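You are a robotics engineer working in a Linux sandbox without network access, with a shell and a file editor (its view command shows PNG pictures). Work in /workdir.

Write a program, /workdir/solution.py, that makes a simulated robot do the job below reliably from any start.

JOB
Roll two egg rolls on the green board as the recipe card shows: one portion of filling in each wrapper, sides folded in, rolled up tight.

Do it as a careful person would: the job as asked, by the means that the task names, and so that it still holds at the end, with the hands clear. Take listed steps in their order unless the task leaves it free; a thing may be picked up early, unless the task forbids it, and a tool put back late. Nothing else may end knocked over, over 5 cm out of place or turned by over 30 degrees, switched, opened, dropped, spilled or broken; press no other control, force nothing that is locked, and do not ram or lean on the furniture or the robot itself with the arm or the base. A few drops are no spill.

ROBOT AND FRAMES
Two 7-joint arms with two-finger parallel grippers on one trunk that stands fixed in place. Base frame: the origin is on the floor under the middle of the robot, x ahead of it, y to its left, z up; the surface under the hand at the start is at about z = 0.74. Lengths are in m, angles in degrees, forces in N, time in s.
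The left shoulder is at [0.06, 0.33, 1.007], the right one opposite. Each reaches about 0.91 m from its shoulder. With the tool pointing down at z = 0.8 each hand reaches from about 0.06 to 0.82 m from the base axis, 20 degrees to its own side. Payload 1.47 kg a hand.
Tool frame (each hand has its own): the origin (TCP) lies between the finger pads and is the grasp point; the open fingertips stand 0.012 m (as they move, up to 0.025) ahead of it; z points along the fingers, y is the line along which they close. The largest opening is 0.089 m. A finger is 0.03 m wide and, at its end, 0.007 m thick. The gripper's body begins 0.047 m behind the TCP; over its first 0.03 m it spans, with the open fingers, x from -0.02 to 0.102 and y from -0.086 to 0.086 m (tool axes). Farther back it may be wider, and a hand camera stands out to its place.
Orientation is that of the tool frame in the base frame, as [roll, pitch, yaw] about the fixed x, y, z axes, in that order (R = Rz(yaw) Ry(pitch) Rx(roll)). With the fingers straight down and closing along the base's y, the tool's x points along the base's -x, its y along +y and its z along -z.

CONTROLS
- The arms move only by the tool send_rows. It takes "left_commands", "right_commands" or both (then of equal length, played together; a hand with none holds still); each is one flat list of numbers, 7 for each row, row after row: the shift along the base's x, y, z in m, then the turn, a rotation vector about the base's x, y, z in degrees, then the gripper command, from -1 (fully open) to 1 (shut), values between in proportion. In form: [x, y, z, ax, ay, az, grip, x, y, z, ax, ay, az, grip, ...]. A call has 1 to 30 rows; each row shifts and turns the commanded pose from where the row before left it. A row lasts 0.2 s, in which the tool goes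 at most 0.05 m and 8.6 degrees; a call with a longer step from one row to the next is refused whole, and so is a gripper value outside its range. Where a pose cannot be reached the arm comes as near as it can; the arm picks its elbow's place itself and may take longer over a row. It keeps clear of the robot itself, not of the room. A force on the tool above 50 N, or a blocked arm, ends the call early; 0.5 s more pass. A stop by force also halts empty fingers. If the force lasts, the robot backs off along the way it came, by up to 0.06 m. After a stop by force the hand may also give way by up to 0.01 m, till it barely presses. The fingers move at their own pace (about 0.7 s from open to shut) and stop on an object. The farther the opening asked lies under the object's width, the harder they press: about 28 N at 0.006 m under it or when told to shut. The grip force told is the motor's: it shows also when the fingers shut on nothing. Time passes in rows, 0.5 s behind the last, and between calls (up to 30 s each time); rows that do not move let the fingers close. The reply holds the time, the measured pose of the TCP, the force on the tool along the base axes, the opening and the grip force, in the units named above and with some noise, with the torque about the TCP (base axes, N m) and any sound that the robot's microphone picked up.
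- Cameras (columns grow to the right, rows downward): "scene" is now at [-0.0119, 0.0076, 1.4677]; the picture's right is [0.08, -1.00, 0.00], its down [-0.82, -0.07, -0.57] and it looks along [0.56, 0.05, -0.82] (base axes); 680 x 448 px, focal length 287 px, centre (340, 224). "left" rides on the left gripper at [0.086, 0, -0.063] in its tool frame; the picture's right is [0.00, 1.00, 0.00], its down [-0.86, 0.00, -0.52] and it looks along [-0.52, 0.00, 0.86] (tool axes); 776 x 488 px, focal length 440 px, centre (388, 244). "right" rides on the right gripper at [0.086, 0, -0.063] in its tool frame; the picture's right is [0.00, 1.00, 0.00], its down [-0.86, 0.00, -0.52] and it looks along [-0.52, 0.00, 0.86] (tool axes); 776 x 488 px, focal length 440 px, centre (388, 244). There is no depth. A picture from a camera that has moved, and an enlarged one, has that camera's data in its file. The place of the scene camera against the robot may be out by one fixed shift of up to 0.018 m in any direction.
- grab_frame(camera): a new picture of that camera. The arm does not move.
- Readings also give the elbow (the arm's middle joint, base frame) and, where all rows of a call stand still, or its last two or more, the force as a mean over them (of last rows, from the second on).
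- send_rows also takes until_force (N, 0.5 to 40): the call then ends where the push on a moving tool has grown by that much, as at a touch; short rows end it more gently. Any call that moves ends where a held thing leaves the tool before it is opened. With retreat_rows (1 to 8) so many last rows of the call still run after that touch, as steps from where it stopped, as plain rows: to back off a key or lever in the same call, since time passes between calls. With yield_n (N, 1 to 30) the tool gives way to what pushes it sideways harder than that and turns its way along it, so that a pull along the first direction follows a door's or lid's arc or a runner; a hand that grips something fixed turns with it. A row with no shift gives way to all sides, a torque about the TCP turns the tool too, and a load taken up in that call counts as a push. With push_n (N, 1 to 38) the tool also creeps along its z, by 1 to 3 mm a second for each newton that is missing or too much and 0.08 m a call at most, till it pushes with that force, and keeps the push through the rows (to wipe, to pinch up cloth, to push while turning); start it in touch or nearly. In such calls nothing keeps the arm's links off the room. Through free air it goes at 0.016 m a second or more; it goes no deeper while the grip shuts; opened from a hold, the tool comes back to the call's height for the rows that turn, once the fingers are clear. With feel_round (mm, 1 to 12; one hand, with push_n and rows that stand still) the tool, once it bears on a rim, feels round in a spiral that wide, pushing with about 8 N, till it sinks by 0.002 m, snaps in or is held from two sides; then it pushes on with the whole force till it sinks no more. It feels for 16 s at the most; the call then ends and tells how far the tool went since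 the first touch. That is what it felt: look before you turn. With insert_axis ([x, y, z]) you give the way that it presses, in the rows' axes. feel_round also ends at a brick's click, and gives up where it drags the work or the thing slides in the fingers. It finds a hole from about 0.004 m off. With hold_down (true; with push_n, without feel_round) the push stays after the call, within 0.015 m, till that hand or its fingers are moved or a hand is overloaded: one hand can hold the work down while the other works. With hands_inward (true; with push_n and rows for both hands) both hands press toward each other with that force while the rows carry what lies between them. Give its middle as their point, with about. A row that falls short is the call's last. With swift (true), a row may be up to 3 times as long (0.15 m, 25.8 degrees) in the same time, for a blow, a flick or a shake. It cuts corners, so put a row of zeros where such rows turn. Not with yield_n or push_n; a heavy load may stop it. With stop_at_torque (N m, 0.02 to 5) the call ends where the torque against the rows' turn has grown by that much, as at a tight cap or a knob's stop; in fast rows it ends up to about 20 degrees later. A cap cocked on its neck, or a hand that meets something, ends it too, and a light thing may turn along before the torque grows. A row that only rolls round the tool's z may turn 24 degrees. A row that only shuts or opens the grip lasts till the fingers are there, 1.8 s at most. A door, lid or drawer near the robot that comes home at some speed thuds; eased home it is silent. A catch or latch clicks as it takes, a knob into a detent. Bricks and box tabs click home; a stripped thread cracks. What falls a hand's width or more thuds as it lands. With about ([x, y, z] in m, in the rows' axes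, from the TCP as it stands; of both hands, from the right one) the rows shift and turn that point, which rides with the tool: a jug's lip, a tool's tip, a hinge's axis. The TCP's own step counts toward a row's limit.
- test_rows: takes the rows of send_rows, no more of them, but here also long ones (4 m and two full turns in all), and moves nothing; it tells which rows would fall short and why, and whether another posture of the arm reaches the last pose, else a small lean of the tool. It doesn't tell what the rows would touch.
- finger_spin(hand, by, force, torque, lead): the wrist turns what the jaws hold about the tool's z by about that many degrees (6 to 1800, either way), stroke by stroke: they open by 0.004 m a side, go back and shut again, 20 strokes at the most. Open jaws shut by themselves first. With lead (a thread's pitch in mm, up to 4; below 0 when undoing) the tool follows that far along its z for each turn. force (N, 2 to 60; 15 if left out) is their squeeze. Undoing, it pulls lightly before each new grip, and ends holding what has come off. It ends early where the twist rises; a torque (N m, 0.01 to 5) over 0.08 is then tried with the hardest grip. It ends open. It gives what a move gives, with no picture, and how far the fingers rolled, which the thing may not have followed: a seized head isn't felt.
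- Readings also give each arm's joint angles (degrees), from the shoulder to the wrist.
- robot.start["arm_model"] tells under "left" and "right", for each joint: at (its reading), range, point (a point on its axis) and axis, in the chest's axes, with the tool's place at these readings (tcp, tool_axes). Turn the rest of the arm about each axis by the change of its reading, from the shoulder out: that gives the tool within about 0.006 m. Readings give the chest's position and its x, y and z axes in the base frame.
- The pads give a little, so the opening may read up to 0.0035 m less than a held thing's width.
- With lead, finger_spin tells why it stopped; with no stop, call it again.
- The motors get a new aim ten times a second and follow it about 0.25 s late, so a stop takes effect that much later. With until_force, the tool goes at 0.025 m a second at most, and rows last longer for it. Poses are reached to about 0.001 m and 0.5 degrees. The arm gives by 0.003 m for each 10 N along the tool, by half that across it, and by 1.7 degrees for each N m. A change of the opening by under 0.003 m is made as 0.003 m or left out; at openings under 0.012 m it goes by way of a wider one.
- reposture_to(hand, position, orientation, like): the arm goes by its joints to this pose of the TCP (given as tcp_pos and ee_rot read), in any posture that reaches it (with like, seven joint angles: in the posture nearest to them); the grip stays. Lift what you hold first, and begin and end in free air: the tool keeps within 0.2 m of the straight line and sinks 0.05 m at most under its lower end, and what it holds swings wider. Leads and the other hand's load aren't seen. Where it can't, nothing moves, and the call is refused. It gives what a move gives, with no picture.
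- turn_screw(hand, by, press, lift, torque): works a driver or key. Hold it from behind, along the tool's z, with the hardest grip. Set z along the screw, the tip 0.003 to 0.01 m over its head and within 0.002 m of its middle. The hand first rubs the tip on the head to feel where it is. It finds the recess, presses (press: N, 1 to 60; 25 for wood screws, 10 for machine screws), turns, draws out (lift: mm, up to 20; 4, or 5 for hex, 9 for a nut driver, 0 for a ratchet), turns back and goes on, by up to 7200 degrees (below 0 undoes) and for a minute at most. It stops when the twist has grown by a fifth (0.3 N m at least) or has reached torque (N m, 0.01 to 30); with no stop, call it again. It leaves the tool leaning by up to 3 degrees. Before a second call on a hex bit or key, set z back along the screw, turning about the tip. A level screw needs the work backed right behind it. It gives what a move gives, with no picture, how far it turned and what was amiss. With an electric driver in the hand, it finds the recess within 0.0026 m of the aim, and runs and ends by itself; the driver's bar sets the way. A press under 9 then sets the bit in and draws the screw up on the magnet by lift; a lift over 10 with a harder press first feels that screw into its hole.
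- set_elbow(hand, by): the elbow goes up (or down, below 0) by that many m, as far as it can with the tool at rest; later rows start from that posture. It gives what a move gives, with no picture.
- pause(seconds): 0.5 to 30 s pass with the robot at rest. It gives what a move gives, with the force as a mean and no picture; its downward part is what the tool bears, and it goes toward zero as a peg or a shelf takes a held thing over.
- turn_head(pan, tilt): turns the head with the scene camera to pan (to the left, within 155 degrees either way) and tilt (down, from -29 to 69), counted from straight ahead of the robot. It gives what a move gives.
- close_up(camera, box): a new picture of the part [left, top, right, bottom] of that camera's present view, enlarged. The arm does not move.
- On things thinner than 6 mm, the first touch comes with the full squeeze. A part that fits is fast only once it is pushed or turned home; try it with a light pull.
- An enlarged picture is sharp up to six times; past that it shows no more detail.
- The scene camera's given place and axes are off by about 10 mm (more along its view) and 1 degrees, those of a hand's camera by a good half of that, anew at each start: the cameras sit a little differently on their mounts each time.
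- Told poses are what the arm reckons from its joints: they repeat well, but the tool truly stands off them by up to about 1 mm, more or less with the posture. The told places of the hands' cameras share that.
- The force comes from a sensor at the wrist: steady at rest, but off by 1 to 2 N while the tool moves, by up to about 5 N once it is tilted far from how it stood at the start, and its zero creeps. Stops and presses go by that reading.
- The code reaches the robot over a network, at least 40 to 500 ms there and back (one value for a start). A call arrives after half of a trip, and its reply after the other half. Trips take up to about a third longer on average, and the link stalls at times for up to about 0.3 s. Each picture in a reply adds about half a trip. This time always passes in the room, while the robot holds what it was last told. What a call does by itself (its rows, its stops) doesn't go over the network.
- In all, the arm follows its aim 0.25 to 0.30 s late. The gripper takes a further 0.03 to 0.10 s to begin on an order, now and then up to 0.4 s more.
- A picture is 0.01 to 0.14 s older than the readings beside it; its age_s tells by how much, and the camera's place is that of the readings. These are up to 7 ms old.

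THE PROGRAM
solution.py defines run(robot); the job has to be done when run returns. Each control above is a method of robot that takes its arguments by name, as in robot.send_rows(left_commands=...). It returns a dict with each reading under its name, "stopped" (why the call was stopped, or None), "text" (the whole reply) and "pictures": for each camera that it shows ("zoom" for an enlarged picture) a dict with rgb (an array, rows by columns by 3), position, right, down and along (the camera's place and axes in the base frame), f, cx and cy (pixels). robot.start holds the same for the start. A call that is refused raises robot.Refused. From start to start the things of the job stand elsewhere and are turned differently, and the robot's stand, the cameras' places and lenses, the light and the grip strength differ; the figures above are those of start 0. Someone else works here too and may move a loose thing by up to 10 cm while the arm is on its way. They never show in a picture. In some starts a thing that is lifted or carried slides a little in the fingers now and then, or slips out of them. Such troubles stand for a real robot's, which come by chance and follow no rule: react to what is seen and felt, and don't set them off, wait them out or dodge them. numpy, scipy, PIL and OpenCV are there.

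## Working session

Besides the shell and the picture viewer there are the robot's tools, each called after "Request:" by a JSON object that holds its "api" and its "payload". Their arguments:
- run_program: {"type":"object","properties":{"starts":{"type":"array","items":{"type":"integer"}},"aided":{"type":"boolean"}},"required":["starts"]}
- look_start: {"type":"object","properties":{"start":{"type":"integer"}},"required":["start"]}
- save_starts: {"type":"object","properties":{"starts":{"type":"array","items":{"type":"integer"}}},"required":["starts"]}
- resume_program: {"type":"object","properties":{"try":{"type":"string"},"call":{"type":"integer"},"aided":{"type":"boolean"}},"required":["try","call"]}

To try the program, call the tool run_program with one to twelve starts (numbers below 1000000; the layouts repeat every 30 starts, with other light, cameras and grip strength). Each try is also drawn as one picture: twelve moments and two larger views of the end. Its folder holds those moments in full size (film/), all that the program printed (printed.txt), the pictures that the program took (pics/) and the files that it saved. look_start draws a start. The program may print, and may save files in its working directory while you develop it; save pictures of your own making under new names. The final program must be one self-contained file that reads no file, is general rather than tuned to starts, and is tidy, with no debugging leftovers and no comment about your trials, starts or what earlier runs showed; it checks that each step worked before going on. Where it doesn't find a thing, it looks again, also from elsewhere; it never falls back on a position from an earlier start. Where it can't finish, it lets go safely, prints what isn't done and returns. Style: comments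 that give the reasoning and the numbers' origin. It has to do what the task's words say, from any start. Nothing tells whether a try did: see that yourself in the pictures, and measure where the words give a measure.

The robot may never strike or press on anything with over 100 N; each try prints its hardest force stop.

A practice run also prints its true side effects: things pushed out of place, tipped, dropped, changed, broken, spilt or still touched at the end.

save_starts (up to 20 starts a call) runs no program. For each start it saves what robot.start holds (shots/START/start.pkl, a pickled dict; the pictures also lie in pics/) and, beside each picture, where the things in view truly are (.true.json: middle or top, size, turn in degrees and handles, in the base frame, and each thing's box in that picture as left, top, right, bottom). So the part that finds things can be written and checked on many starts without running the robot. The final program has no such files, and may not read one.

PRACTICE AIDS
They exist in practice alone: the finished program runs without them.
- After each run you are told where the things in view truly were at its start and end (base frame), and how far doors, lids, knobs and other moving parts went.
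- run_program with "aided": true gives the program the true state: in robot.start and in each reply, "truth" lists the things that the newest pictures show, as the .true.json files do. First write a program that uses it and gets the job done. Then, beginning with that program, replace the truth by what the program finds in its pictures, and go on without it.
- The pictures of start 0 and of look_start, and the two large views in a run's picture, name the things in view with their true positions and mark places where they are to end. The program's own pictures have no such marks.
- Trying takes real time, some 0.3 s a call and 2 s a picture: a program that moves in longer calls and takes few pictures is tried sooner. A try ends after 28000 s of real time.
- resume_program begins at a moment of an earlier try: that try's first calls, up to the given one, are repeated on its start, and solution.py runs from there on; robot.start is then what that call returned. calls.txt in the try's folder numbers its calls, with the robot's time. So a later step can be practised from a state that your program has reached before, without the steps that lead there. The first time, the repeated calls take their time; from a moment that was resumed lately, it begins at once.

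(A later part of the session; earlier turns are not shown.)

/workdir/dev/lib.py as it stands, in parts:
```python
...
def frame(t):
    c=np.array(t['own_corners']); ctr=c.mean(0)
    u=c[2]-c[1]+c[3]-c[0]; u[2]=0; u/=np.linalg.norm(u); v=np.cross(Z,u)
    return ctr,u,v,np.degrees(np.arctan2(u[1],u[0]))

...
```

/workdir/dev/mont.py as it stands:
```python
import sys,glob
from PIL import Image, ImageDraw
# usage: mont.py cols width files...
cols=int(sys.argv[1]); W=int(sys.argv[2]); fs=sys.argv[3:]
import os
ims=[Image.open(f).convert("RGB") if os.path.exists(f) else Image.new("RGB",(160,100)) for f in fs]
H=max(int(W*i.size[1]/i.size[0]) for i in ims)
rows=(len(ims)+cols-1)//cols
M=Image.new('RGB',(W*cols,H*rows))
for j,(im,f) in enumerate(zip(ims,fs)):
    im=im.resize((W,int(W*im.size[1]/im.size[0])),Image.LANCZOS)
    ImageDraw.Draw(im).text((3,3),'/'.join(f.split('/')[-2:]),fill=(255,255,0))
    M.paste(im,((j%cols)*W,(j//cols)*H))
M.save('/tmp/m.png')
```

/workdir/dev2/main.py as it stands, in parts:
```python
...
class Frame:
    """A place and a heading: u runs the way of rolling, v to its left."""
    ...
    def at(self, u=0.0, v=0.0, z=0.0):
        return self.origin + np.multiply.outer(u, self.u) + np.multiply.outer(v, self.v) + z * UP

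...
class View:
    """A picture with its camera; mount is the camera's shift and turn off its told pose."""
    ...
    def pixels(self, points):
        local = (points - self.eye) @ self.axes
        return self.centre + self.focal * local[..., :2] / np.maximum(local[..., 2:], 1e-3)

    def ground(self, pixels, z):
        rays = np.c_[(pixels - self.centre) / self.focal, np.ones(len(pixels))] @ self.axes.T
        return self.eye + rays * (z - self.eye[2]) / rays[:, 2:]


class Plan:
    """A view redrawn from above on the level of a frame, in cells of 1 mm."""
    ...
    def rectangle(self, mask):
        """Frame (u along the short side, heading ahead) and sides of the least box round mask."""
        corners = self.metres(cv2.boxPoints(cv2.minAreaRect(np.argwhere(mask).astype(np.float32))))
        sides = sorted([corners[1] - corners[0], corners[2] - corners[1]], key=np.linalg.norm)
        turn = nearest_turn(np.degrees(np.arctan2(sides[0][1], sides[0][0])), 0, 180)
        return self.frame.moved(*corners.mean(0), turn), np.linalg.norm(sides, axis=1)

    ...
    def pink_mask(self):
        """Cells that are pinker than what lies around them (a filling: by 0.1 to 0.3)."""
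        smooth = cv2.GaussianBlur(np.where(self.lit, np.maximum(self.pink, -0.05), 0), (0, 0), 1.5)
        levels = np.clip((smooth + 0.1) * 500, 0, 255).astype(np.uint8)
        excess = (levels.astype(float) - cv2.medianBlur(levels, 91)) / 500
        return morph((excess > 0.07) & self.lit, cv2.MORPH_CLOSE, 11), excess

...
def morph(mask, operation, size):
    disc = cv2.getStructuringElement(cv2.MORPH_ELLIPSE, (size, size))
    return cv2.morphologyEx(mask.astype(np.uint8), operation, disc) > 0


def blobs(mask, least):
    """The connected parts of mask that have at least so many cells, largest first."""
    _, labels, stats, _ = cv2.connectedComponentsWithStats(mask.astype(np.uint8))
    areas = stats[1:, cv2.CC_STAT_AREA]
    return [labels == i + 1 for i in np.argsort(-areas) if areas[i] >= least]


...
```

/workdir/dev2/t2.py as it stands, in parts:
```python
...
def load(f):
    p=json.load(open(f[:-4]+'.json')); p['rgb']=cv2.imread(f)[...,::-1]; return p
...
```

```bash
cd /workdir/dev2; python3 an.py 037 | cut -c1-170
```

```text
start30 R gap 0.034 nose 16 lane l -> R02 L210 W104 fc175 sk1 t1
    c0 -1 mu 12 4 23 27 5 -16 -12 15 15 |tilt 0 31 50 62 91 121 154 179 172 |c 58 Fmin 8 -> R03 L150 W122 fc125 sk2 t158
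    c0 -3 mu -24 -5 17 22 1 4 1 -24 -8 22 |tilt 166 166 145 130 105 88 63 37 13 2 |c 65 Fmin 10 -> R04 L85 W120 fc58 sk2 t31
    c0 -1 mu -16 3 22 33 27 40 39 |tilt 23 2 17 29 13 15 15 |c 48 Fmin 9 ABORT -> R05 L82 W122 fc59 sk1 t64
    c0 1 mu -5 -32 7 6 28 21 25 19 |tilt 60 34 13 14 24 40 58 75 |c 55 Fmin 9 -> R06 L50 W128 fc13 sk3 t34

start30 L gap 0.027 nose 11 lane r -> L02 L211 W102 fc184 sk-3 t0
    c0 2 mu 25 8 22 13 15 -6 21 27 26 |tilt 1 31 51 77 109 142 166 174 166 |c 60 Fmin 10 -> L03 L160 W124 fc133 sk-10 t165
    c0 2 mu 5 15 17 5 11 8 6 23 29 3 |tilt 172 162 137 114 93 68 43 17 3 19 |c 76 Fmin 11 -> L04 L89 W124 fc64 sk-1 t3
    c0 -1 mu 6 -2 8 22 11 25 17 -5 0 |tilt 5 31 53 74 100 95 117 141 155 |c 61 Fmin 11 -> L05 L51 W122 fc9 sk-5 t134
  !! Not done: no filling in sight
  !! Not done: no filling in sight

start33 R gap 0.034 nose 16 lane l -> R02 L211 W103 fc178 sk-1 t0
    c0 0 mu 23 7 17 13 6 -14 3 24 14 |tilt 2 31 54 81 105 142 176 168 156 |c 62 Fmin 9 -> R03 L153 W118 fc126 sk1 t174
    c0 4 mu -8 2 14 18 0 -19 -5 -7 22 28 |tilt 180 152 129 105 78 52 28 2 18 30 |c 74 Fmin 10 -> R04 L84 W118 fc56 sk-2 t12
    c0 3 mu -18 20 25 28 15 39 39 |tilt 5 15 28 45 27 30 29 |c 52 Fmin 9 ABORT -> R05 L83 W118 fc59 sk-4 t55
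    c0 3 mu -13 -15 2 19 12 39 21 10 |tilt 49 21 4 13 21 32 52 73 |c 56 Fmin 9 -> R06 L50 W124 fc13 sk2 t46
    c0 -1 mu 6 -14 -7 -15 -7 |tilt 48 71 91 114 119 |c 28 Fmin 9 -> R07 L57 W123 fc-12 sk3 t45

start33 L gap 0.027 nose 11 lane l -> L02 L211 W103 fc185 sk-2 t1
    c0 -1 mu 15 1 10 -3 20 -6 21 25 15 |tilt 1 31 55 84 122 178 161 140 129 |c 60 Fmin 10 -> L03 L160 W131 fc129 sk1 t142
    c0 6 mu 17 1 -1 -15 -24 -4 23 42 40 |tilt 141 112 88 62 35 8 8 17 18 |c 85 Fmin 10 ABORT -> L04 L112 W126 fc80 sk6 t15
    c0 6 mu 1 18 25 18 14 -6 9 21 13 10 |tilt 11 14 30 49 72 83 107 132 160 177 |c 74 Fmin 9 -> L05 L80 W135 fc56 sk5 t31
    c0 -1 mu 13 4 12 11 4 -12 25 10 |tilt 34 57 80 105 128 155 173 167 |c 56 Fmin 10 -> L06 L56 W129 fc4 sk-1 t173
  !! Not done: the right roll: stroke limit

start35 R gap 0.021 nose 11 lane l -> R02 L212 W104 fc193 sk-2 t0
    c0 0 mu 24 13 2 8 6 -1 -5 30 40 |tilt 1 31 56 92 133 165 169 152 145 |c 66 Fmin 10 -> R03 L163 W124 fc131 sk-1 t161
    c0 9 mu 26 23 -2 -15 -4 6 -5 18 40 41 |tilt 161 134 105 79 55 28 1 20 32 32 |c 90 Fmin 10 -> R04 L101 W124 fc70 sk1 t25
    c0 6 mu 11 24 1 12 -17 -12 34 38 13 18 |tilt 28 37 63 82 110 134 155 171 160 146 |c 76 Fmin 9 -> R05 L59 W135 fc0 sk0 t152

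start35 L gap 0.027 nose 21 lane l -> L02 L212 W104 fc186 sk-2 t0
    c0 0 mu 15 10 22 13 -3 -21 7 37 41 |tilt 0 31 56 90 122 151 174 159 153 |c 64 Fmin 8 -> L03 L165 W114 fc134 sk2 t172
    c0 7 mu 13 2 2 4 0 -12 -16 7 4 18 |tilt 176 155 128 106 81 54 26 1 24 38 |c 76 Fmin 10 -> L04 L98 W116 fc72 sk1 t2
    c0 -1 mu -8 0 16 39 27 44 45 |tilt 6 29 45 55 66 43 43 |c 50 Fmin 10 ABORT -> L05 L89 W118 fc66 sk-1 t23
    c0 2 mu -4 0 11 37 34 46 46 |tilt 17 8 17 22 18 18 18 |c 52 Fmin 9 ABORT -> L06 L77 W119 fc61 sk1 t30
 lane l -> L07 L85 W118 fc61 sk2 t31
    c0 4 mu -6 -6 21 37 29 42 43 |tilt 27 0 19 23 30 25 26 |c 46 Fmin 8 ABORT -> L08 L81 W120 fc58 sk1 t57
  !! Not done: the left roll: stroke limit

start36 R gap 0.034 nose 21 lane l -> R02 L212 W106 fc179 sk0 t31
    c0 -1 mu 14 5 25 25 27 -8 -5 9 8 |tilt 29 1 26 48 70 97 122 146 155 |c 60 Fmin 10 -> R03 L151 W124 fc129 sk2 t119
    c0 -2 mu -35 -27 -7 27 8 40 41 |tilt 129 156 176 159 157 150 150 |c 51 Fmin 8 ABORT -> R04 L149 W125 fc123 sk-1 t94
    c0 3 mu -9 -23 -31 9 13 -9 9 17 -4 -5 |tilt 98 126 155 179 161 137 117 99 75 58 |c 72 Fmin 9 -> R05 L99 W123 fc74 sk-3 t154
    c0 -1 mu -7 7 8 7 -5 6 16 0 0 12 |tilt 150 133 112 95 71 55 34 11 10 22 |c 69 Fmin 10 -> R06 L52 W128 fc13 sk1 t9

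start36 L gap 0.027 nose 11 lane r -> L02 L211 W104 fc184 sk-2 t0
    c0 -1 mu 19 12 16 4 17 -23 10 22 5 |tilt 1 32 51 79 108 149 177 167 163 |c 60 Fmin 3 -> L03 L158 W127 fc126 sk-7 t177
    c0 6 mu 6 15 9 13 -3 -8 -3 25 28 31 |tilt 173 147 123 98 71 44 16 7 31 42 |c 81 Fmin 10 -> L04 L93 W132 fc64 sk-4 t1
    c0 2 mu 8 15 13 12 14 17 13 3 7 5 |tilt 5 28 44 69 89 111 135 160 177 175 |c 67 Fmin 11 -> L05 L59 W134 fc-9 sk-5 t165

start38 R gap 0.034 nose 11 lane l -> R02 L210 W105 fc176 sk1 t1
    c0 -3 mu 14 2 28 9 18 -40 10 16 17 |tilt 1 30 49 75 99 140 168 165 156 |c 58 Fmin 6 -> R03 L148 W118 fc121 sk1 t165
    c0 -1 mu -17 9 23 25 11 6 0 -5 -7 30 |tilt 171 164 141 122 101 81 56 30 4 7 |c 70 Fmin 10 -> R04 L86 W121 fc60 sk1 t34
    c0 -2 mu -20 -10 29 39 30 41 40 |tilt 28 2 11 18 13 16 16 |c 53 Fmin 10 ABORT -> R05 L80 W124 fc54 sk0 t33
 lane l -> R06 L81 W122 fc56 sk0 t39
    c0 2 mu -8 2 26 38 25 7 28 10 |tilt 31 5 10 21 41 54 71 89 |c 59 Fmin 9 -> R07 L47 W130 fc23 sk3 t15
    c0 -4 mu 5 6 5 -3 |tilt 17 39 59 78 |c 21 Fmin 10 -> R08 L47 W128 fc14 sk4 t17

start38 L gap 0.021 nose 16 lane r -> L02 L212 W104 fc189 sk-1 t0
    c0 1 mu 23 8 11 12 6 -17 -5 35 28 |tilt 1 31 55 89 120 154 179 166 155 |c 62 Fmin 9 -> L03 L165 W120 fc136 sk2 t176
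    c0 5 mu 8 0 11 4 -5 -10 -11 8 9 23 |tilt 173 143 125 100 75 50 26 1 23 35 |c 74 Fmin 10 -> L04 L98 W120 fc74 sk-1 t1
    c0 0 mu -4 5 15 22 14 40 41 |tilt 5 31 48 64 79 47 46 |c 48 Fmin 10 ABORT -> L05 L89 W120 fc66 sk-1 t4
    c0 4 mu 7 1 26 29 16 -11 -19 0 -5 |tilt 2 29 44 60 82 104 128 154 171 |c 73 Fmin 9 -> L06 L55 W122 fc2 sk-1 t145
  !! Not done: the right roll: stroke limit
  !! Not done: the filling would not stay in its place

start40 R gap 0.021 nose 21 lane l -> R02 L211 W104 fc189 sk2 t1
    c0 -1 mu -25 -11 -17 -17 -19 -19 -18 -16 -19 |tilt 2 1 1 1 2 2 2 2 2 |c 0 Fmin 3 -> R03 L210 W104 fc188 sk3 t1
 -> R04 L211 W104 fc189 sk3 t1
    c0 4 mu 0 10 9 10 10 0 20 0 0 |tilt 1 1 1 1 1 1 1 1 1 |c 4 Fmin 0 -> R05 L210 W104 fc188 sk3 t0
 -> R06 L210 W104 fc189 sk3 t0
    c0 5 mu 10 30 10 20 20 30 30 10 10 |tilt 1 1 1 1 1 1 1 1 1 |c 5 Fmin 0 -> R07 L210 W104 fc188 sk3 t0
 -> R08 L210 W105 fc188 sk3 t0
    c0 6 mu 10 0 10 10 20 0 -10 -10 10 |tilt 1 1 1 1 1 1 1 1 1 |c 6 Fmin 0 -> R09 L210 W104 fc189 sk3 t0
 -> R10 L210 W105 fc189 sk3 t0
    c0 5 mu 21 20 31 20 18 28 25 20 28 |tilt 1 1 1 1 1 1 1 1 1 |c 5 Fmin 1 -> R11 L209 W105 fc189 sk3 t0
 -> R12 L211 W106 fc189 sk3 t0

start40 L gap 0.027 nose 11 lane r -> L02 L210 W104 fc184 sk-1 t1
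    c0 0 mu 17 18 26 16 16 18 18 18 16 |tilt 0 0 0 0 0 0 0 0 0 |c 1 Fmin 3 -> L03 L209 W104 fc185 sk-1 t1
 -> L04 L210 W104 fc184 sk-1 t1
    c0 4 mu 6 16 16 12 14 13 14 13 10 |tilt 1 1 1 1 1 1 1 1 1 |c 5 Fmin 4 -> L05 L209 W105 fc184 sk-0 t0
 -> L06 L210 W105 fc184 sk-0 t0
    c0 6 mu 23 16 27 25 27 9 27 25 16 |tilt 0 0 0 0 0 0 0 0 0 |c 6 Fmin 1 -> L07 L209 W106 fc184 sk-0 t0
 -> L08 L210 W106 fc183 sk-0 t0
    c0 6 mu 40 50 50 50 50 40 50 50 50 |tilt 0 0 0 0 0 0 0 0 0 |c 6 Fmin 0 -> L09 L209 W106 fc183 sk-0 t1
 -> L10 L210 W106 fc183 sk-0 t1
    c0 6 mu 10 -10 0 0 -10 -10 9 -18 9 |tilt 0 0 0 0 0 0 0 0 0 |c 6 Fmin 0 -> L11 L208 W106 fc184 sk-0 t1
 -> L12 L210 W106 fc184 sk-0 t1
  !! Not done: the right roll: stroke limit
Not done: the left roll: stroke limit

start41 R gap 0.027 nose 21 lane l -> R02 L212 W104 fc183 sk-0 t0
    c0 0 mu 16 3 21 14 17 0 -3 29 25 |tilt 1 31 53 79 107 134 161 179 171 |c 62 Fmin 9 -> R03 L152 W124 fc129 sk2 t153
    c0 -2 mu -37 -17 7 16 -3 1 -10 -12 -6 |tilt 167 165 145 125 98 76 51 26 2 |c 62 Fmin 9 ABORT -> R04 L94 W126 fc68 sk-0 t43
    c0 -3 mu -39 -23 -1 26 1 42 44 |tilt 33 8 15 28 12 12 12 |c 44 Fmin 5 ABORT -> R05 L83 W129 fc57 sk-2 t30
    c0 3 mu -4 0 21 31 -7 28 33 |tilt 26 2 15 19 22 6 4 |c 19 Fmin 4 ABORT -> R06 L82 W130 fc56 sk-1 t50
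 -> R07 L82 W130 fc56 sk-1 t50
    c0 4 mu -19 -20 10 21 4 -3 11 1 |tilt 44 19 1 16 38 58 72 90 |c 62 Fmin 10 -> R08 L49 W124 fc9 sk1 t58

start41 L gap 0.021 nose 11 lane l -> L02 L212 W104 fc189 sk2 t1
    c0 -1 mu 17 8 15 13 10 -31 -15 29 29 |tilt 1 31 56 87 121 152 176 168 158 |c 60 Fmin 7 -> L03 L164 W119 fc131 sk5 t175
    c0 3 mu 3 7 19 19 17 -14 -5 11 24 32 |tilt 172 152 129 105 81 53 29 6 17 31 |c 72 Fmin 9 -> L04 L100 W118 fc72 sk2 t9
    c0 -2 mu -18 9 29 35 26 43 42 |tilt 2 19 31 43 43 44 44 |c 50 Fmin 5 ABORT -> L05 L94 W118 fc68 sk2 t22
 lane l -> L06 L95 W117 fc67 sk3 t22
    c0 2 mu -10 11 18 35 36 20 37 40 37 |tilt 19 4 18 28 41 37 49 49 49 |c 85 Fmin 4 ABORT -> L07 L85 W118 fc60 sk1 t39
 lane l -> L08 L84 W118 fc60 sk1 t39
    c0 3 mu -11 3 17 15 17 6 28 11 7 |tilt 34 10 12 34 53 74 70 93 96 |c 62 Fmin 10 -> L09 L49 W122 fc24 sk-2 t23
  !! Not done: the left roll: stroke limit

start42 R gap 0.027 nose 21 lane l -> R02 L211 W104 fc185 sk-1 t0
    c0 -1 mu 12 -1 23 19 6 -20 21 19 27 |tilt 1 27 49 78 115 152 177 159 150 |c 56 Fmin 8 -> R03 L163 W120 fc132 sk3 t171
    c0 7 mu 2 7 -5 -4 -6 -18 -23 18 21 19 |tilt 171 142 113 89 64 39 8 10 31 41 |c 73 Fmin 10 -> R04 L97 W120 fc71 sk3 t7
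    c0 -2 mu -15 6 3 12 -20 39 39 |tilt 13 34 55 72 58 65 64 |c 46 Fmin 4 ABORT -> R05 L89 W125 fc66 sk0 t4
    c0 1 mu -7 -10 14 32 18 43 42 |tilt 2 28 47 53 34 36 36 |c 48 Fmin 8 ABORT -> R06 L76 W126 fc62 sk0 t15
 lane l -> R07 L84 W126 fc62 sk1 t17
    c0 2 mu -20 -8 29 23 34 38 41 |tilt 9 17 28 22 18 18 18 |c 50 Fmin 7 ABORT -> R08 L81 W130 fc59 sk1 t29
 lane l -> R09 L82 W130 fc59 sk0 t29

start42 L gap 0.034 nose 16 lane r -> L02 L210 W103 fc178 sk-1 t1
    c0 0 mu 21 3 30 32 4 -2 5 6 18 |tilt 0 30 48 60 91 121 147 173 179 |c 57 Fmin 9 -> L03 L150 W120 fc127 sk-1 t158
    c0 -1 mu -27 -11 0 30 -1 9 27 37 36 36 |tilt 165 168 142 127 172 161 151 150 150 150 |c 64 Fmin 9 -> L04 L138 W116 fc111 sk-2 t173
 lane r -> L05 L140 W116 fc111 sk-2 t171
    c0 8 mu 0 9 28 25 5 -27 -9 0 23 25 |tilt 175 158 145 127 100 77 54 30 8 5 |c 77 Fmin 9 -> L06 L84 W124 fc61 sk-2 t60
    c0 0 mu -11 -16 12 22 26 15 26 8 8 |tilt 55 29 6 8 21 23 42 62 65 |c 54 Fmin 9 -> L07 L48 W129 fc15 sk3 t34
  !! Not done: the right roll: stroke limit

start43 R gap 0.027 nose 11 lane l -> R02 L211 W104 fc185 sk-1 t0
    c0 -1 mu 17 -1 22 7 7 -30 22 33 35 |tilt 0 29 50 79 107 138 175 150 142 |c 55 Fmin 8 -> R03 L162 W119 fc127 sk1 t180
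    c0 8 mu 18 1 12 5 -9 -10 -11 15 31 39 |tilt 179 152 129 103 76 51 23 2 23 29 |c 86 Fmin 9 -> R04 L97 W126 fc65 sk6 t1
    c0 6 mu 12 8 10 7 11 -11 -4 19 10 6 |tilt 0 28 50 73 98 129 154 175 159 146 |c 80 Fmin 10 -> R05 L63 W127 fc-9 sk-2 t161

start43 L gap 0.034 nose 21 lane r -> L02 L210 W103 fc179 sk-0 t1
    c0 1 mu 29 7 26 20 27 2 -9 1 0 |tilt 0 31 53 66 82 105 132 155 166 |c 59 Fmin 4 -> L03 L150 W111 fc126 sk-0 t149
    c0 2 mu -10 -8 0 23 -10 |tilt 154 176 149 133 170 |c 14 Fmin 0 ABORT -> L04 L144 W111 fc118 sk-0 t154
    c0 6 mu 7 -7 7 31 25 19 19 5 -13 -22 |tilt 155 171 146 141 128 122 103 81 56 38 |c 70 Fmin 2 -> L05 L86 W117 fc62 sk3 t70
    c0 -1 mu -19 -22 -1 18 1 23 20 14 10 |tilt 65 40 19 3 2 13 30 49 57 |c 51 Fmin 8 -> L06 L63 W121 fc37 sk-0 t18
    c0 -13 mu -22 -2 1 0 8 26 |tilt 62 41 17 1 17 26 |c 22 Fmin 9 -> L07 L46 W120 fc24 sk1 t6
  !! Not done: the left roll: stroke limit
```

```bash
cd /workdir/runs; for s in 31 32 39; do echo == $s; grep -v '^   \.' 037_start$s/log.txt | cut -c1-140 | head -24; done; echo; grep -n -A14 -m1 'STROKE' 037_start40/log.txt | cut -c1-150; ls 037_start31/pics | tr '\n' ' '
```

```text
== 31
calibrated #11 miss 0.0006 z 0.7520 err [0.0005, 0.0007] mount [-0.0045, 0.002, -0.0094, 0.0017, -0.0028, 0.0004]
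calibrated #18 miss 0.0006 z 0.7520 err [-0.0001, -0.001] mount [0.0024, 0.0027, -0.0036, -0.0023, 0.0023, -0.0003]
sheet #21 miss 0.0004 z 0.7520 err [0.0002, 0.0002]
filling #24 err [-0.001, -0.0002] yawerr -1.2 tilt 0
grip #29 w 0.0276 g 1.1
sheet #35 miss 0.0006 z 0.7520 err [0.0003, 0.0004]
filling #39 err [-0.0002, 0.0007] yawerr -2.3 tilt 1
grip #43 w 0.028 g 1.0
filling #49 err [0.0007, -0.0009] yawerr 0.7 tilt 0
grip #53 w 0.0276 g 1.2
sheet #58 miss 0.0005 z 0.7520 err [0.0002, -0.0]
filling #61 err [-0.0007, -0.0005] yawerr -1.3 tilt 1
sheet #80 miss 0.0005 z 0.7520 err [0.0002, 0.0004]
filling #85 err [-0.0008, -0.0003] yawerr -1.8 tilt 1
grip #89 w 0.0276 g 1.3
sheet #98 miss 0.0006 z 0.7520 err [0.0001, 0.0006]
== 32
calibrated #11 miss 0.0005 z 0.7526 err [-0.0001, 0.0016] mount [0.0031, 0.0006, 0.0049, 0.0015, 0.001, -0.0005]
calibrated #18 miss 0.0005 z 0.7526 err [0.0004, 0.0003] mount [0.0021, -0.001, -0.0003, 0.0027, 0.0032, 0.0004]
sheet #21 miss 0.0005 z 0.7526 err [-0.0001, 0.0011]
filling #24 err [0.0005, 0.0012] yawerr -0.4 tilt 0
grip #29 w 0.0269 g 1.0
filling #35 err [-0.0005, -0.0005] yawerr 0.5 tilt 0
grip #41 w 0.0264 g 5.1
sheet #46 miss 0.0006 z 0.7526 err [-0.0, 0.0016]
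filling #48 err [-0.0004, -0.0005] yawerr 1.0 tilt 1
grip #52 w 0.0276 g 0.8
sheet #57 miss 0.0005 z 0.7526 err [-0.0, 0.0001]
== 39
calibrated #11 miss 0.0006 z 0.7517 err [0.0, 0.0017] mount [-0.0011, -0.0021, -0.0044, -0.0047, -0.0055, -0.0017]
calibrated #18 miss 0.0006 z 0.7517 err [-0.0001, 0.0012] mount [-0.0001, 0.0022, 0.0069, -0.0014, 0.0041, 0.0009]
sheet #21 miss 0.0005 z 0.7517 err [0.0, 0.0012]
filling #27 err [-0.0017, 0.0024] yawerr -2.4 tilt 0
grip #32 w 0.0269 g 1.2
filling #38 err [-0.0004, -0.0016] yawerr 0.1 tilt 0
grip #44 w 0.0235 g 18.9
sheet #49 miss 0.0005 z 0.7517 err [0.0, 0.0018]
filling #54 err [-0.002, 0.0033] yawerr -0.9 tilt 1
grip #58 w 0.0275 g 0.8
sheet #67 miss 0.0005 z 0.7517 err [0.0001, 0.0008]
sheet #75 miss 0.0005 z 0.7517 err [-0.0, 0.0019]
sheet #83 miss 0.0006 z 0.7517 err [0.0002, 0.0012]
sheet #91 miss 0.0005 z 0.7517 err [0.0002, 0.0021]
sheet #105 miss 0.0006 z 0.7517 err [0.0002, 0.0018]
sheet #113 miss 0.0005 z 0.7517 err [0.0002, 0.0017]
sheet #122 miss 0.0006 z 0.7517 err [0.0001, 0.0011]
sheet #135 miss 0.0005 z 0.7517 err [0.0001, 0.0016]
sheet #143 miss 0.0005 z 0.7517 err [0.0001, 0.0002]
sheet #151 miss 0.0005 z 0.7517 err [0.0001, 0.0017]

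130:STROKE flip 0.020 bias 0.000
131-   .122 t=262.0 l n=7 - p=[0.251, -0.0107, 0.8346] F=[0.6, 2.5, -1.2] w=0.0888 g=0.1  
132-   .123 t=263.3 l n=3 - p=[0.2511, -0.0106, 0.8348] F=[0.8, 2.5, -1.4] w=0.0888 g=0.1  
133-free #123 left q [85.0, 25.0, 14.0, 146.0, -90.0, 92.0, 170.0] E [0.06, 0.16, 1.25]
134-   .124 t=265.1 l n=6 - p=[0.2432, -0.0092, 0.8046] F=[1.0, 3.4, -1.3] w=0.0648 g=0.1  
135-   .125 t=268.0 l n=11 U p=[0.2436, -0.0091, 0.7936] F=[1.8, 2.7, 0.0] w=0.0648 g=0.1  
136-   .126 t=268.8 l n=4 P p=[0.244, -0.0091, 0.7934] F=[1.6, 2.7, 1.7] w=0.0648 g=0.1  
137-stroke #127 tcp -0.020 z 0.0254 F 0.8 0.3 3.1 contact -0.012 (0.008) side -0.002 | core -0.001 z 0.013 tilt 2 skew 2 far 0.189
138-   .128 t=269.8 l n=8 P p=[0.2444, -0.009, 0.7935] F=[1.3, 3.2, 2.2] w=0.0648 g=0.0  
139-stroke #129 tcp -0.020 z 0.0255 F 0.4 0.8 3.6 contact 0.004 (0.024) side 0.003 | core 0.000 z 0.013 tilt 1 skew 2 far 0.189
140-   .130 t=270.8 l n=8 P p=[0.2444, -0.009, 0.7935] F=[1.5, 3.1, 2.1] w=0.0648 g=0.0  
141-stroke #131 tcp -0.020 z 0.0255 F 0.6 0.7 3.5 contact 0.002 (0.022) side -0.000 | core 0.000 z 0.013 tilt 1 skew 2 far 0.189
142-   .132 t=271.7 l n=8 P p=[0.2445, -0.009, 0.7935] F=[1.5, 3.2, 2.1] w=0.0648 g=0.0  
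143-stroke #133 tcp -0.020 z 0.0255 F 0.6 0.8 3.5 contact 0.002 (0.022) side -0.000 | core 0.000 z 0.013 tilt 1 skew 2 far 0.189
144-   .134 t=272.7 l n=8 P p=[0.2445, -0.009, 0.7935] F=[1.6, 3.1, 2.2] w=0.0648 g=0.1  
000_left.json 000_left.png 000_right.json 000_right.png 000_scene.json 000_scene.png 005_scene.json 005_scene.png 010_left.json 010_left.png 013_left.json 013_left.png 015_left.json 015_left.png 019_right.json 019_right.png 022_right.json 022_right.png 024_right.json 024_right.png 028_left.json 028_left.png 032_right.json 032_right.png 047_left.json 047_left.png 050_scene.json 050_scene.png 052_right.json 052_right.png 066_left.json 066_left.png 078_left.json 078_left.png 082_right.json 082_right.png 104_left.json 104_left.png 108_right.json 108_right.png 110_right.json 110_right.png 122_left.json 122_left.png 125_left.json 125_left.png 129_right.json 129_right.png 132_scene.json 132_scene.png 134_scene.json 134_scene.png 136_scene.json 136_scene.png 137_scene.json 137_scene.png 139_right.json 139_right.png 141_right.json 141_right.png 
```

```bash
cd /workdir/runs; sed -n 1,200p 037_start40/calls.txt | sed -n 122,130p | cut -c1-260; grep -h -A6 -m1 '^free' 036_start10/log.txt | cut -c1-150; grep -h -A6 -m1 '^free' 037_start4[23]/log.txt | cut -c1-150; python3 /workdir/dev/mont.py 3 420 037_start31/pics/{047_left,078_left,082_right,104_left}.png $(ls 037_start32/pics/*left.png | tail -1) $(ls 037_start40/film/* | sed -n 9p)
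```

```text
122 262.0 s send_rows
123 263.3 s send_rows
124 265.1 s send_rows
125 268.0 s send_rows
126 268.8 s send_rows
127 268.9 s grab_frame
128 269.8 s send_rows
129 269.9 s grab_frame
130 270.8 s send_rows
free #108 left q [82.0, 19.0, 12.0, 147.0, -92.0, 83.0, 166.0] E [0.07, 0.19, 1.27]
   .109 t=247.7 l n=6 - p=[0.2582, -0.0144, 0.8056] F=[1.4, -0.3, -1.2] w=0.0656 g=0.1  
   .110 t=249.9 l n=10 U p=[0.2588, -0.0148, 0.7958] F=[1.2, 0.2, 0.3] w=0.0656 g=0.0 stopped in row 7 (left hand): the force on the tool changed  
   .111 t=251.4 l n=4 P p=[0.2585, -0.015, 0.7951] F=[0.8, 2.8, 10.2] w=0.066 g=1.1  
stroke #112 tcp -0.020 z 0.0247 F -0.9 2.8 11.3 contact -0.004 (0.016) side 0.005 | core -0.001 z 0.013 tilt 0 skew 2 far 0.171
   .113 t=254.1 l n=8 P p=[0.2756, -0.0173, 0.7956] F=[1.9, 1.1, 9.2] w=0.0624 g=2.2  
stroke #114 tcp -0.003 z 0.0250 F 0.4 1.2 10.3 contact 0.013 (0.016) side 0.003 | core 0.008 z 0.013 tilt 28 skew 3 far 0.172
free #99 left q [84.0, 35.0, 5.0, 125.0, -91.0, 88.0, 159.0] E [0.08, 0.12, 1.22]
   .100 t=211.3 l n=6 - p=[0.2978, -0.1014, 0.8051] F=[0.3, 0.3, 0.5] w=0.0651 g=0.0  
   .101 t=213.8 l n=11 U p=[0.2985, -0.1014, 0.7939] F=[0.1, 0.7, 1.5] w=0.0651 g=0.0 stopped in row 9 (left hand): the force on the tool changed  
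   .102 t=215.2 l n=4 P p=[0.2985, -0.1018, 0.793] F=[-1.1, 3.0, 13.0] w=0.0656 g=0.2  
stroke #103 tcp -0.020 z 0.0245 F -1.6 2.4 12.4 contact -0.002 (0.018) side 0.006 | core -0.001 z 0.013 tilt 1 skew -1 far 0.185
   .104 t=217.8 l n=8 P p=[0.3173, -0.103, 0.794] F=[0.7, -0.7, 12.2] w=0.0645 g=0.1  
stroke #105 tcp -0.001 z 0.0249 F 0.2 -1.3 11.6 contact 0.013 (0.015) side 0.003 | core 0.007 z 0.013 tilt 27 skew -2 far 0.186
--
free #147 left q [81.0, 28.0, 8.0, 139.0, -88.0, 90.0, 167.0] E [0.08, 0.15, 1.24]
   .148 t=302.0 l n=6 - p=[0.2996, -0.005, 0.804] F=[0.1, -0.5, 0.7] w=0.0645 g=0.0  
   .149 t=304.1 l n=10 U p=[0.2995, -0.0056, 0.7936] F=[-0.2, -0.2, 1.9] w=0.0648 g=0.0 stopped in row 7 (left hand): the force on the tool changed  
   .150 t=305.7 l n=4 P p=[0.2999, -0.0059, 0.7928] F=[-2.5, 2.0, 14.1] w=0.0648 g=1.2  
stroke #151 tcp -0.021 z 0.0246 F -2.4 2.4 13.6 contact -0.003 (0.018) side 0.005 | core -0.001 z 0.013 tilt 0 skew -1 far 0.184
   .152 t=308.3 l n=8 P p=[0.3185, -0.0044, 0.7943] F=[0.2, -0.4, 10.3] w=0.0648 g=0.7  
stroke #153 tcp -0.003 z 0.0256 F 0.1 -0.2 9.8 contact 0.017 (0.019) side 0.002 | core 0.008 z 0.013 tilt 29 skew -1 far 0.186
```

View /tmp/m.png

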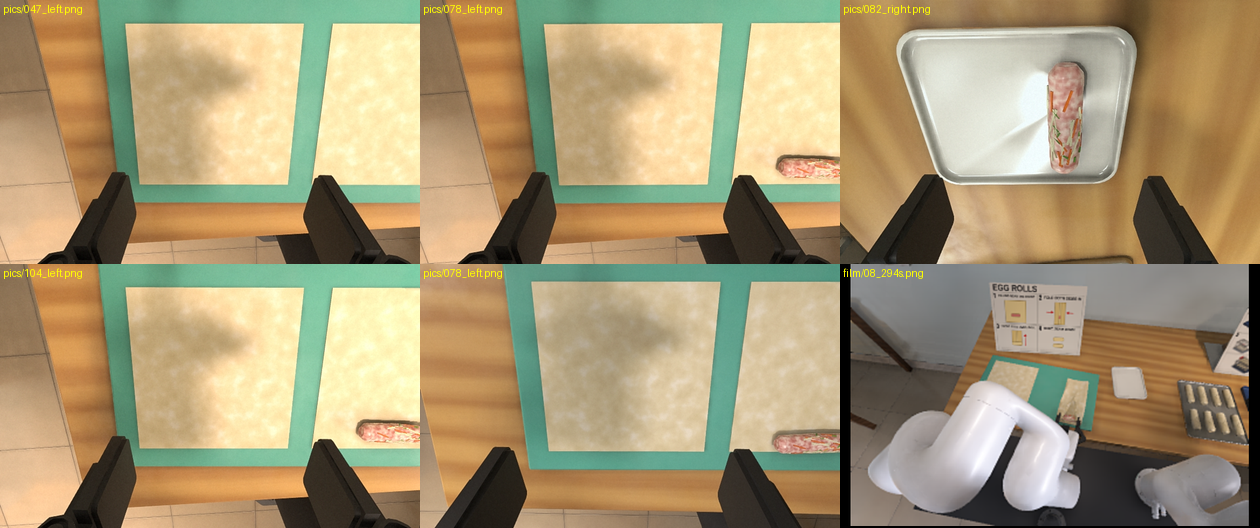

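```bash
cd /workdir/dev2; cat t2.py | head -40; python3 - <<'E'
import pickle
st=pickle.load(open('/workdir/shots/0/start.pkl','rb'))
print(st['arm_model']['left']['range'], st['arm_model']['right']['range'])
E
ls /workdir/runs/037_start31/pics | grep -c png; ls /workdir/runs/037_start3[29]/pics | grep png | tr '\n' ' '
```

```text
import json,glob,sys,numpy as np,cv2
from main import *
import main
def load(f):
    p=json.load(open(f[:-4]+'.json')); p['rgb']=cv2.imread(f)[...,::-1]; return p
def truth(s):
    T=json.load(open(glob.glob(f'/workdir/shots/{s}/**/*scene*.true.json',recursive=True)[0])); T=T if isinstance(T,list) else T.get('things',T)
    W=[]
    for t in T:
        if 'wrapper' in t['name']:
            c=np.array(t['own_corners']); u=c[2]+c[3]-c[0]-c[1]
            W.append(Frame(np.r_[c.mean(0)[:2],0.7523],np.degrees(np.arctan2(u[1],u[0]))))
    return sorted(W,key=lambda f:f.origin[1])
def fit2(pictures, outlines, start, w):
    spread = np.array([0.005] * 3 + [0.01] * 3)
    def unpack(x): return start.moved(x[0], x[1], 100 * x[2]), x[3:]
    def off(x):
        frame, camera = unpack(x)
        points = [View(picture, camera).ground(pixels, frame.origin[2] + SHEET_THICK / 2) for picture, pixels in zip(pictures, outlines)]
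        return np.abs(frame.local(np.vstack(points))).max(1) - SHEET / 2
    def misses(x):
        o=off(x)/0.001
        return np.r_[o/(1+o*o)**.25*np.sqrt(w/len(o)), x[3:]/spread]
    fit = least_squares(misses, np.zeros(9), x_scale=0.01)
    return (*unpack(fit.x), np.percentile(np.abs(off(fit.x)), 75))
if __name__=='__main__':
  for s in range(12):
    try: W=truth(s)
    except Exception as e: print(s,e); continue
    for h,i in (('left',1),('right',0)):
        fs=sorted(glob.glob(f'/workdir/runs/032_start{s}/pics/*_{h}.png'))[1:4]
        V=[View(load(f)) for f in fs]; F=[sheet_outline(v,W[i]) for v in V]
        out=''
        for w in (20,60,200):
            fr,m,miss=fit2([v.picture for v in V],[f[1] for f in F],F[1][0],w)
            out+=' | %5.1f %5.1f yaw %4.1f roll %6.3f miss %.1f'%(*(W[i].local(fr.origin)*1000),fr.yaw-W[i].yaw,m[5],miss*1000)
        print(s,h[0],out)
[[-175.0, 175.0], [-116.0, 118.0], [-175.0, 175.0], [-3.0, 181.0], [-175.0, 175.0], [-95.0, 178.0], [-175.0, 175.0]] [[-175.0, 175.0], [-116.0, 118.0], [-175.0, 175.0], [-3.0, 181.0], [-175.0, 175.0], [-95.0, 178.0], [-175.0, 175.0]]
30
000_left.png 000_right.png 000_scene.png 005_scene.png 010_left.png 013_left.png 015_left.png 019_right.png 022_right.png 025_right.png 029_left.png 033_right.png 048_left.png 063_left.png 065_left.png 078_left.png 080_scene.png 082_right.png 084_right.png 088_scene.png 090_scene.png 092_scene.png 093_scene.png 000_left.png 000_right.png 000_scene.png 005_scene.png 010_left.png 013_left.png 015_left.png 019_right.png 022_right.png 024_right.png 028_left.png 031_scene.png 033_right.png 036_right.png 050_left.png 064_left.png 068_right.png 071_right.png 084_left.png 088_left.png 091_scene.png 093_left.png 097_left.png 100_scene.png 102_left.png 106_left.png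 109_scene.png 111_left.png 114_left.png 117_scene.png 119_right.png 121_right.png 125_scene.png 127_left.png 130_left.png 134_scene.png 136_left.png 139_left.png 143_scene.png 144_scene.png 146_left.png 149_left.png 153_right.png 155_right.png 158_scene.png 160_left.png 163_left.png 167_scene.png 169_left.png 172_left.png 175_scene.png 177_left.png 180_left.png 182_scene.png 184_left.png 
```

```bash
cd /workdir/dev2; cat > x_t.py <<'E'
def run(robot):
    print(robot.start['text'][:600])
    for rows,kw in (([0.002,0,0,0,0,0,-0.46]*4,{}),([0.002,0,0,0,0,0,-0.46]*4,dict(push_n=8.,insert_axis=[0,0,-1])),([0,0,-0.002,0,0,0,-0.46]*3,{})):
        print(robot.test_rows(left_commands=rows)['text'][:500])
        r=robot.send_rows(left_commands=rows,**kw); print('>>',r['stopped'],r['text'][:900])
E
cp x_t.py ../solution.py
```

```text
(no output)
```

Request:
{"api": "resume_program", "payload": {"try": "037_start40", "call": 126}}

```text
start 40: the program ran to its end; ended at 273 s after 6 calls; force stops 0; side effects: square wrapper1 is still touched; picture: runs/038_start40/film.png
truly, at the start (base frame, m): square wrapper middle [0.398, 0.272, 0.753], its own corners [[0.299, 0.388, 0.753], [0.283, 0.173, 0.753], [0.497, 0.156, 0.753], [0.514, 0.371, 0.753]], 100% lying open; square wrapper middle [0.379, 0.023, 0.753], its own corners [[0.28, 0.138, 0.753], [0.263, -0.076, 0.753], [0.477, -0.093, 0.753], [0.494, 0.122, 0.753]], 100% lying open; pork filling portion middle [0.452, -0.261, 0.756], turned -84.0 degrees; pork filling portion middle [0.522, -0.254, 0.756], turned -84.0 degrees; green rolling board middle [0.388, 0.147, 0.746], turned -94.0 degrees; recipe card middle [0.693, 0.191, 0.873], turned -86.0 degrees; square filling dish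 middle [0.487, -0.257, 0.746], turned -84.0 degrees
truly, at the end (base frame, m): square wrapper middle [0.398, 0.272, 0.753], its own corners [[0.299, 0.388, 0.753], [0.283, 0.173, 0.753], [0.497, 0.156, 0.753], [0.514, 0.371, 0.753]], 100% lying open; square wrapper middle [0.351, -0.022, 0.758], its own corners [[0.254, 0.014, 0.794], [0.261, -0.043, 0.797], [0.457, -0.026, 0.755], [0.447, -0.047, 0.757]], 49% lying open; pork filling portion middle [0.316, 0.282, 0.765], turned -96.0 degrees; pork filling portion middle [0.267, -0.013, 0.765], turned -95.0 degrees; green rolling board middle [0.388, 0.147, 0.746], turned -94.0 degrees; mini egg roll middle [0.34, -0.51, 0.757], turned 0.0 degrees; mini egg roll middle [0.34, -0.562, 0.757], turned 0.0 degrees; mini egg roll middle [0.34, -0.614, 0.757], turned 0.0 degrees; mini egg roll middle [0.34, -0.666, 0.757], turned 0.0 degrees; small baking sheet middle [0.4, -0.588, 0.745], turned -90.0 degrees; mini egg roll middle [0.46, -0.51, 0.757], turned 0.0 degrees; mini egg roll middle [0.46, -0.562, 0.757], turned 0.0 degrees; mini egg roll middle [0.46, -0.614, 0.757], turned 0.0 degrees; square filling dish middle [0.487, -0.257, 0.746], turned -84.0 degrees; mini egg roll middle [0.46, -0.666, 0.757], turned 0.0 degrees; leg block middle [0.33, -0.86, 0.75], turned -90.0 degrees
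4]
left_ee_rot: [178.8, -86.2, -5.5]
left_contact_force: [-0.3, 3.2, 3.0]
left_torque: [-0.04, -0.26, -0.41]
left_width: 0.0653
left_grasp_force: 0.1
left_joint angles: [116.8, 35.2, -17.0, 142.1, -82.9, 77.0, 175.1]
left_elbow: [-0.0211, 0.1361, 1.2171]
right_tcp_pos: [0.2705, -0.5291, 1.02]
right_ee_rot: [179.9, 0.0, 0.0]
right_contact_force: [0.0, 0.4, -0.3]
right_torque: [-0.06, 0.0, 0.02]
right_width: 0.0876
right_grasp_force: 0.0
right_joint angles: [28.9, -64.3, -44.5, 137.4, -39.6, 96.6, 0.3]
right_elbow: [-0.1391, -0.4819, 1.168]
left joints allow a turn about the tool's z of: [0.0, 0.0]
chest position: [-0.0002, -0.0001, 1.007]
chest axes: [[1.0, 0.0, 0.0001], [0.0, 1.0, 0.0], [-0.0001, 0.0, 1.0]]
head pan, tilt: [9.2, 60.2]
every row is in reach
>> None time: 271.2
left_tcp_pos: [0.2513, -0.0095, 0.7941]
left_ee_rot: [179.0, -86.2, -5.7]
left_contact_force: [-0.3, 3.3, 3.0]
left_torque: [-0.04, -0.26, -0.42]
left_width: 0.0653
left_grasp_force: 0.3
left_joint angles: [116.8, 35.2, -17.0, 142.1, -82.9, 77.0, 175.1]
left_elbow: [-0.0211, 0.1361, 1.2171]
left hand out of reach, approached as far as the arm can: row 1 (row 1: the arm would meet the robot's body; short by 0.002 m and 0.0 degrees)
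right_tcp_pos: [0.2705, -0.5291, 1.02]
right_ee_rot: [179.9, 0.0, 0.0]
right_contact_force: [0.1, 0.3, -0.4]
right_torque: [-0.05, 0.02, 0.01]
right_width: 0.0876
right_grasp_force: 0.1
right_joint angles: [28.8, -64.3, -44.5, 137.4, -39.6, 96.6, 0.3]
right_elbow: [-0.1391, -0.4819, 1.168]
left joints allow a turn about the tool's z of: [0.0, 0.0]
chest position: [-0.0002, -0.0001, 1.007]
chest axes: [[1.0, 0.0, 0.0001], [0.0, 1.0, 0.0], [-0.0001, 0
every row is in reach
>> None time: 272.6
left_tcp_pos: [0.2518, -0.0095, 0.7938]
left_ee_rot: [179.3, -86.4, -5.9]
left_contact_force: [-0.8, 3.9, 5.6]
left_torque: [-0.02, -0.27, -0.42]
left_width: 0.0653
left_grasp_force: 0.1
left_joint angles: [118.3, 35.7, -18.4, 142.0, -82.5, 76.3, 175.0]
left_elbow: [-0.0248, 0.136, 1.2161]
right_tcp_pos: [0.2705, -0.5291, 1.02]
right_ee_rot: [179.9, 0.0, 0.0]
right_contact_force: [0.0, 0.4, -0.3]
right_torque: [-0.06, 0.01, 0.03]
right_width: 0.0876
right_grasp_force: 0.0
right_joint angles: [28.8, -64.3, -44.5, 137.4, -39.6, 96.6, 0.3]
right_elbow: [-0.1391, -0.4819, 1.168]
left joints allow a turn about the tool's z of: [0.0, 0.0]
chest position: [-0.0002, -0.0001, 1.007]
chest axes: [[1.0, 0.0, 0.0001], [0.0, 1.0, 0.0], [-0.0001, 0.0, 1.0]]
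head pan, tilt: [9.2, 60.2]
```

```bash
cd /workdir/dev2; cat > t4.py <<'E'
from t2 import *
def show(f,z=0.765):
    v=View(load(f)); c=v.ground(np.array([[388.,244.]]),z)[0]
    p=Plan(v,Frame(c,0),(0.16,0.16)); m,ex=p.pink_mask()
    for b in blobs(morph(m,cv2.MORPH_OPEN,5),300):
        fr,s=p.rectangle(b); print(f[-28:],fr.origin.round(3),s.round(3),b.sum(),np.percentile(ex[b],85).round(2))
    u, w = np.meshgrid(*[np.arange(-h, h, 0.001) for h in p.half], indexing='ij')
    px=v.pixels(p.frame.at(u,w)).astype(np.float32)
    rgb=cv2.remap(np.ascontiguousarray(v.picture['rgb'][...,::-1]),px,None,cv2.INTER_LINEAR)
    g=lambda a: cv2.cvtColor(np.clip(a,0,255).astype(np.uint8),cv2.COLOR_GRAY2BGR)
    return np.hstack([rgb,g((p.pink+.1)*600),g(ex*900+60),g(m*255)])[::-1]
if __name__=='__main__':
    cv2.imwrite('/tmp/m.png',np.vstack([show('/workdir/runs/'+f) for f in sys.argv[1:]]))
E
python3 t4.py 037_start31/pics/066_left.png 037_start32/pics/063_left.png 037_start32/pics/065_left.png 037_start39/pics/050_left.png; cd ../runs; for f in 03[67]_*/log.txt; do grep -A1 -h -E 'STROKE flip .* bias 0.000' $f | grep -o 'p=[^]]*]' | tr '\n' ' '; grep -A4 -h -E 'STROKE flip .* bias 0.000' $f | grep '^free' | cut -d' ' -f3- | sed 's/\.0//g' | tr '\n' ' '; echo $f; done | cut -c1-260 | grep -E 'p=\[0\.(2|3[0-2])'
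```

```text
37_start31/pics/066_left.png [0.509 0.057 0.765] [0.027 0.096] 2334 0.28
37_start31/pics/066_left.png [0.455 0.168 0.765] [0.013 0.062] 626 0.09
37_start32/pics/065_left.png [ 0.5   -0.159  0.765] [0.028 0.1  ] 2230 0.25
37_start39/pics/050_left.png [0.407 0.113 0.765] [0.027 0.1  ] 2331 0.28
37_start39/pics/050_left.png [0.356 0.25  0.765] [0.013 0.037] 345 0.08
p=[0.2652, -0.015, 0.8369] p=[0.2898, 0.1476, 0.8363] left q [82, 19, 12, 147, -92, 83, 166] E [07, 0.19, 1.27] right q [84, 34, 6, 125, -100, 83, 158] E [07, -0.12, 1.22] 036_start10/log.txt
p=[0.3065, -0.101, 0.8371] p=[0.3173, 0.1374, 0.8374] left q [84, 33, 5, 126, -91, 86, 158] E [08, 0.13, 1.22] right q [82, 32, 4, 124, -96, 78, 155] E [08, -0.13, 1.23] 036_start12/log.txt
p=[0.3192, -0.0141, 0.8359] p=[0.2928, 0.1934, 0.8376] left q [79, 28, 8, 136, -86, 88, 164] E [09, 0.15, 1.24] right q [81, 31, 4, 125, -112, 72, 157] E [08, -0.14, 1.23] 036_start13/log.txt
p=[0.331, 0.0376, 0.8363] p=[0.3279, 0.2103, 0.8358] left q [74, 17, 7, 151, -96, 81, 168] E [09, 0.2, 1.27] right q [81, 37, 2, 118, -113, 74, 157] E [09, -0.11, 1.21] 036_start14/log.txt
p=[0.251, -0.0107, 0.8346] p=[0.277, 0.1701, 0.8354] left q [85, 25, 14, 146, -90, 92, 170] E [06, 0.16, 1.25] right q [88, 38, 5, 119, -98, 85, 156] E [06, -0.11, 1.21] 037_start40/log.txt
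p=[0.3064, -0.1015, 0.8364] p=[0.313, 0.1375, 0.8358] left q [84, 35, 5, 125, -91, 88, 159] E [08, 0.12, 1.22] right q [84, 36, 4, 122, -97, 85, 158] E [08, -0.11, 1.21] 037_start42/log.txt
p=[0.3087, -0.004, 0.8365] p=[0.2879, 0.2002, 0.8361] left q [81, 28, 8, 139, -88, 90, 167] E [08, 0.15, 1.24] right q [85, 37, 4, 121, -110, 80, 158] E [08, -0.11, 1.21] 037_start43/log.txt
```

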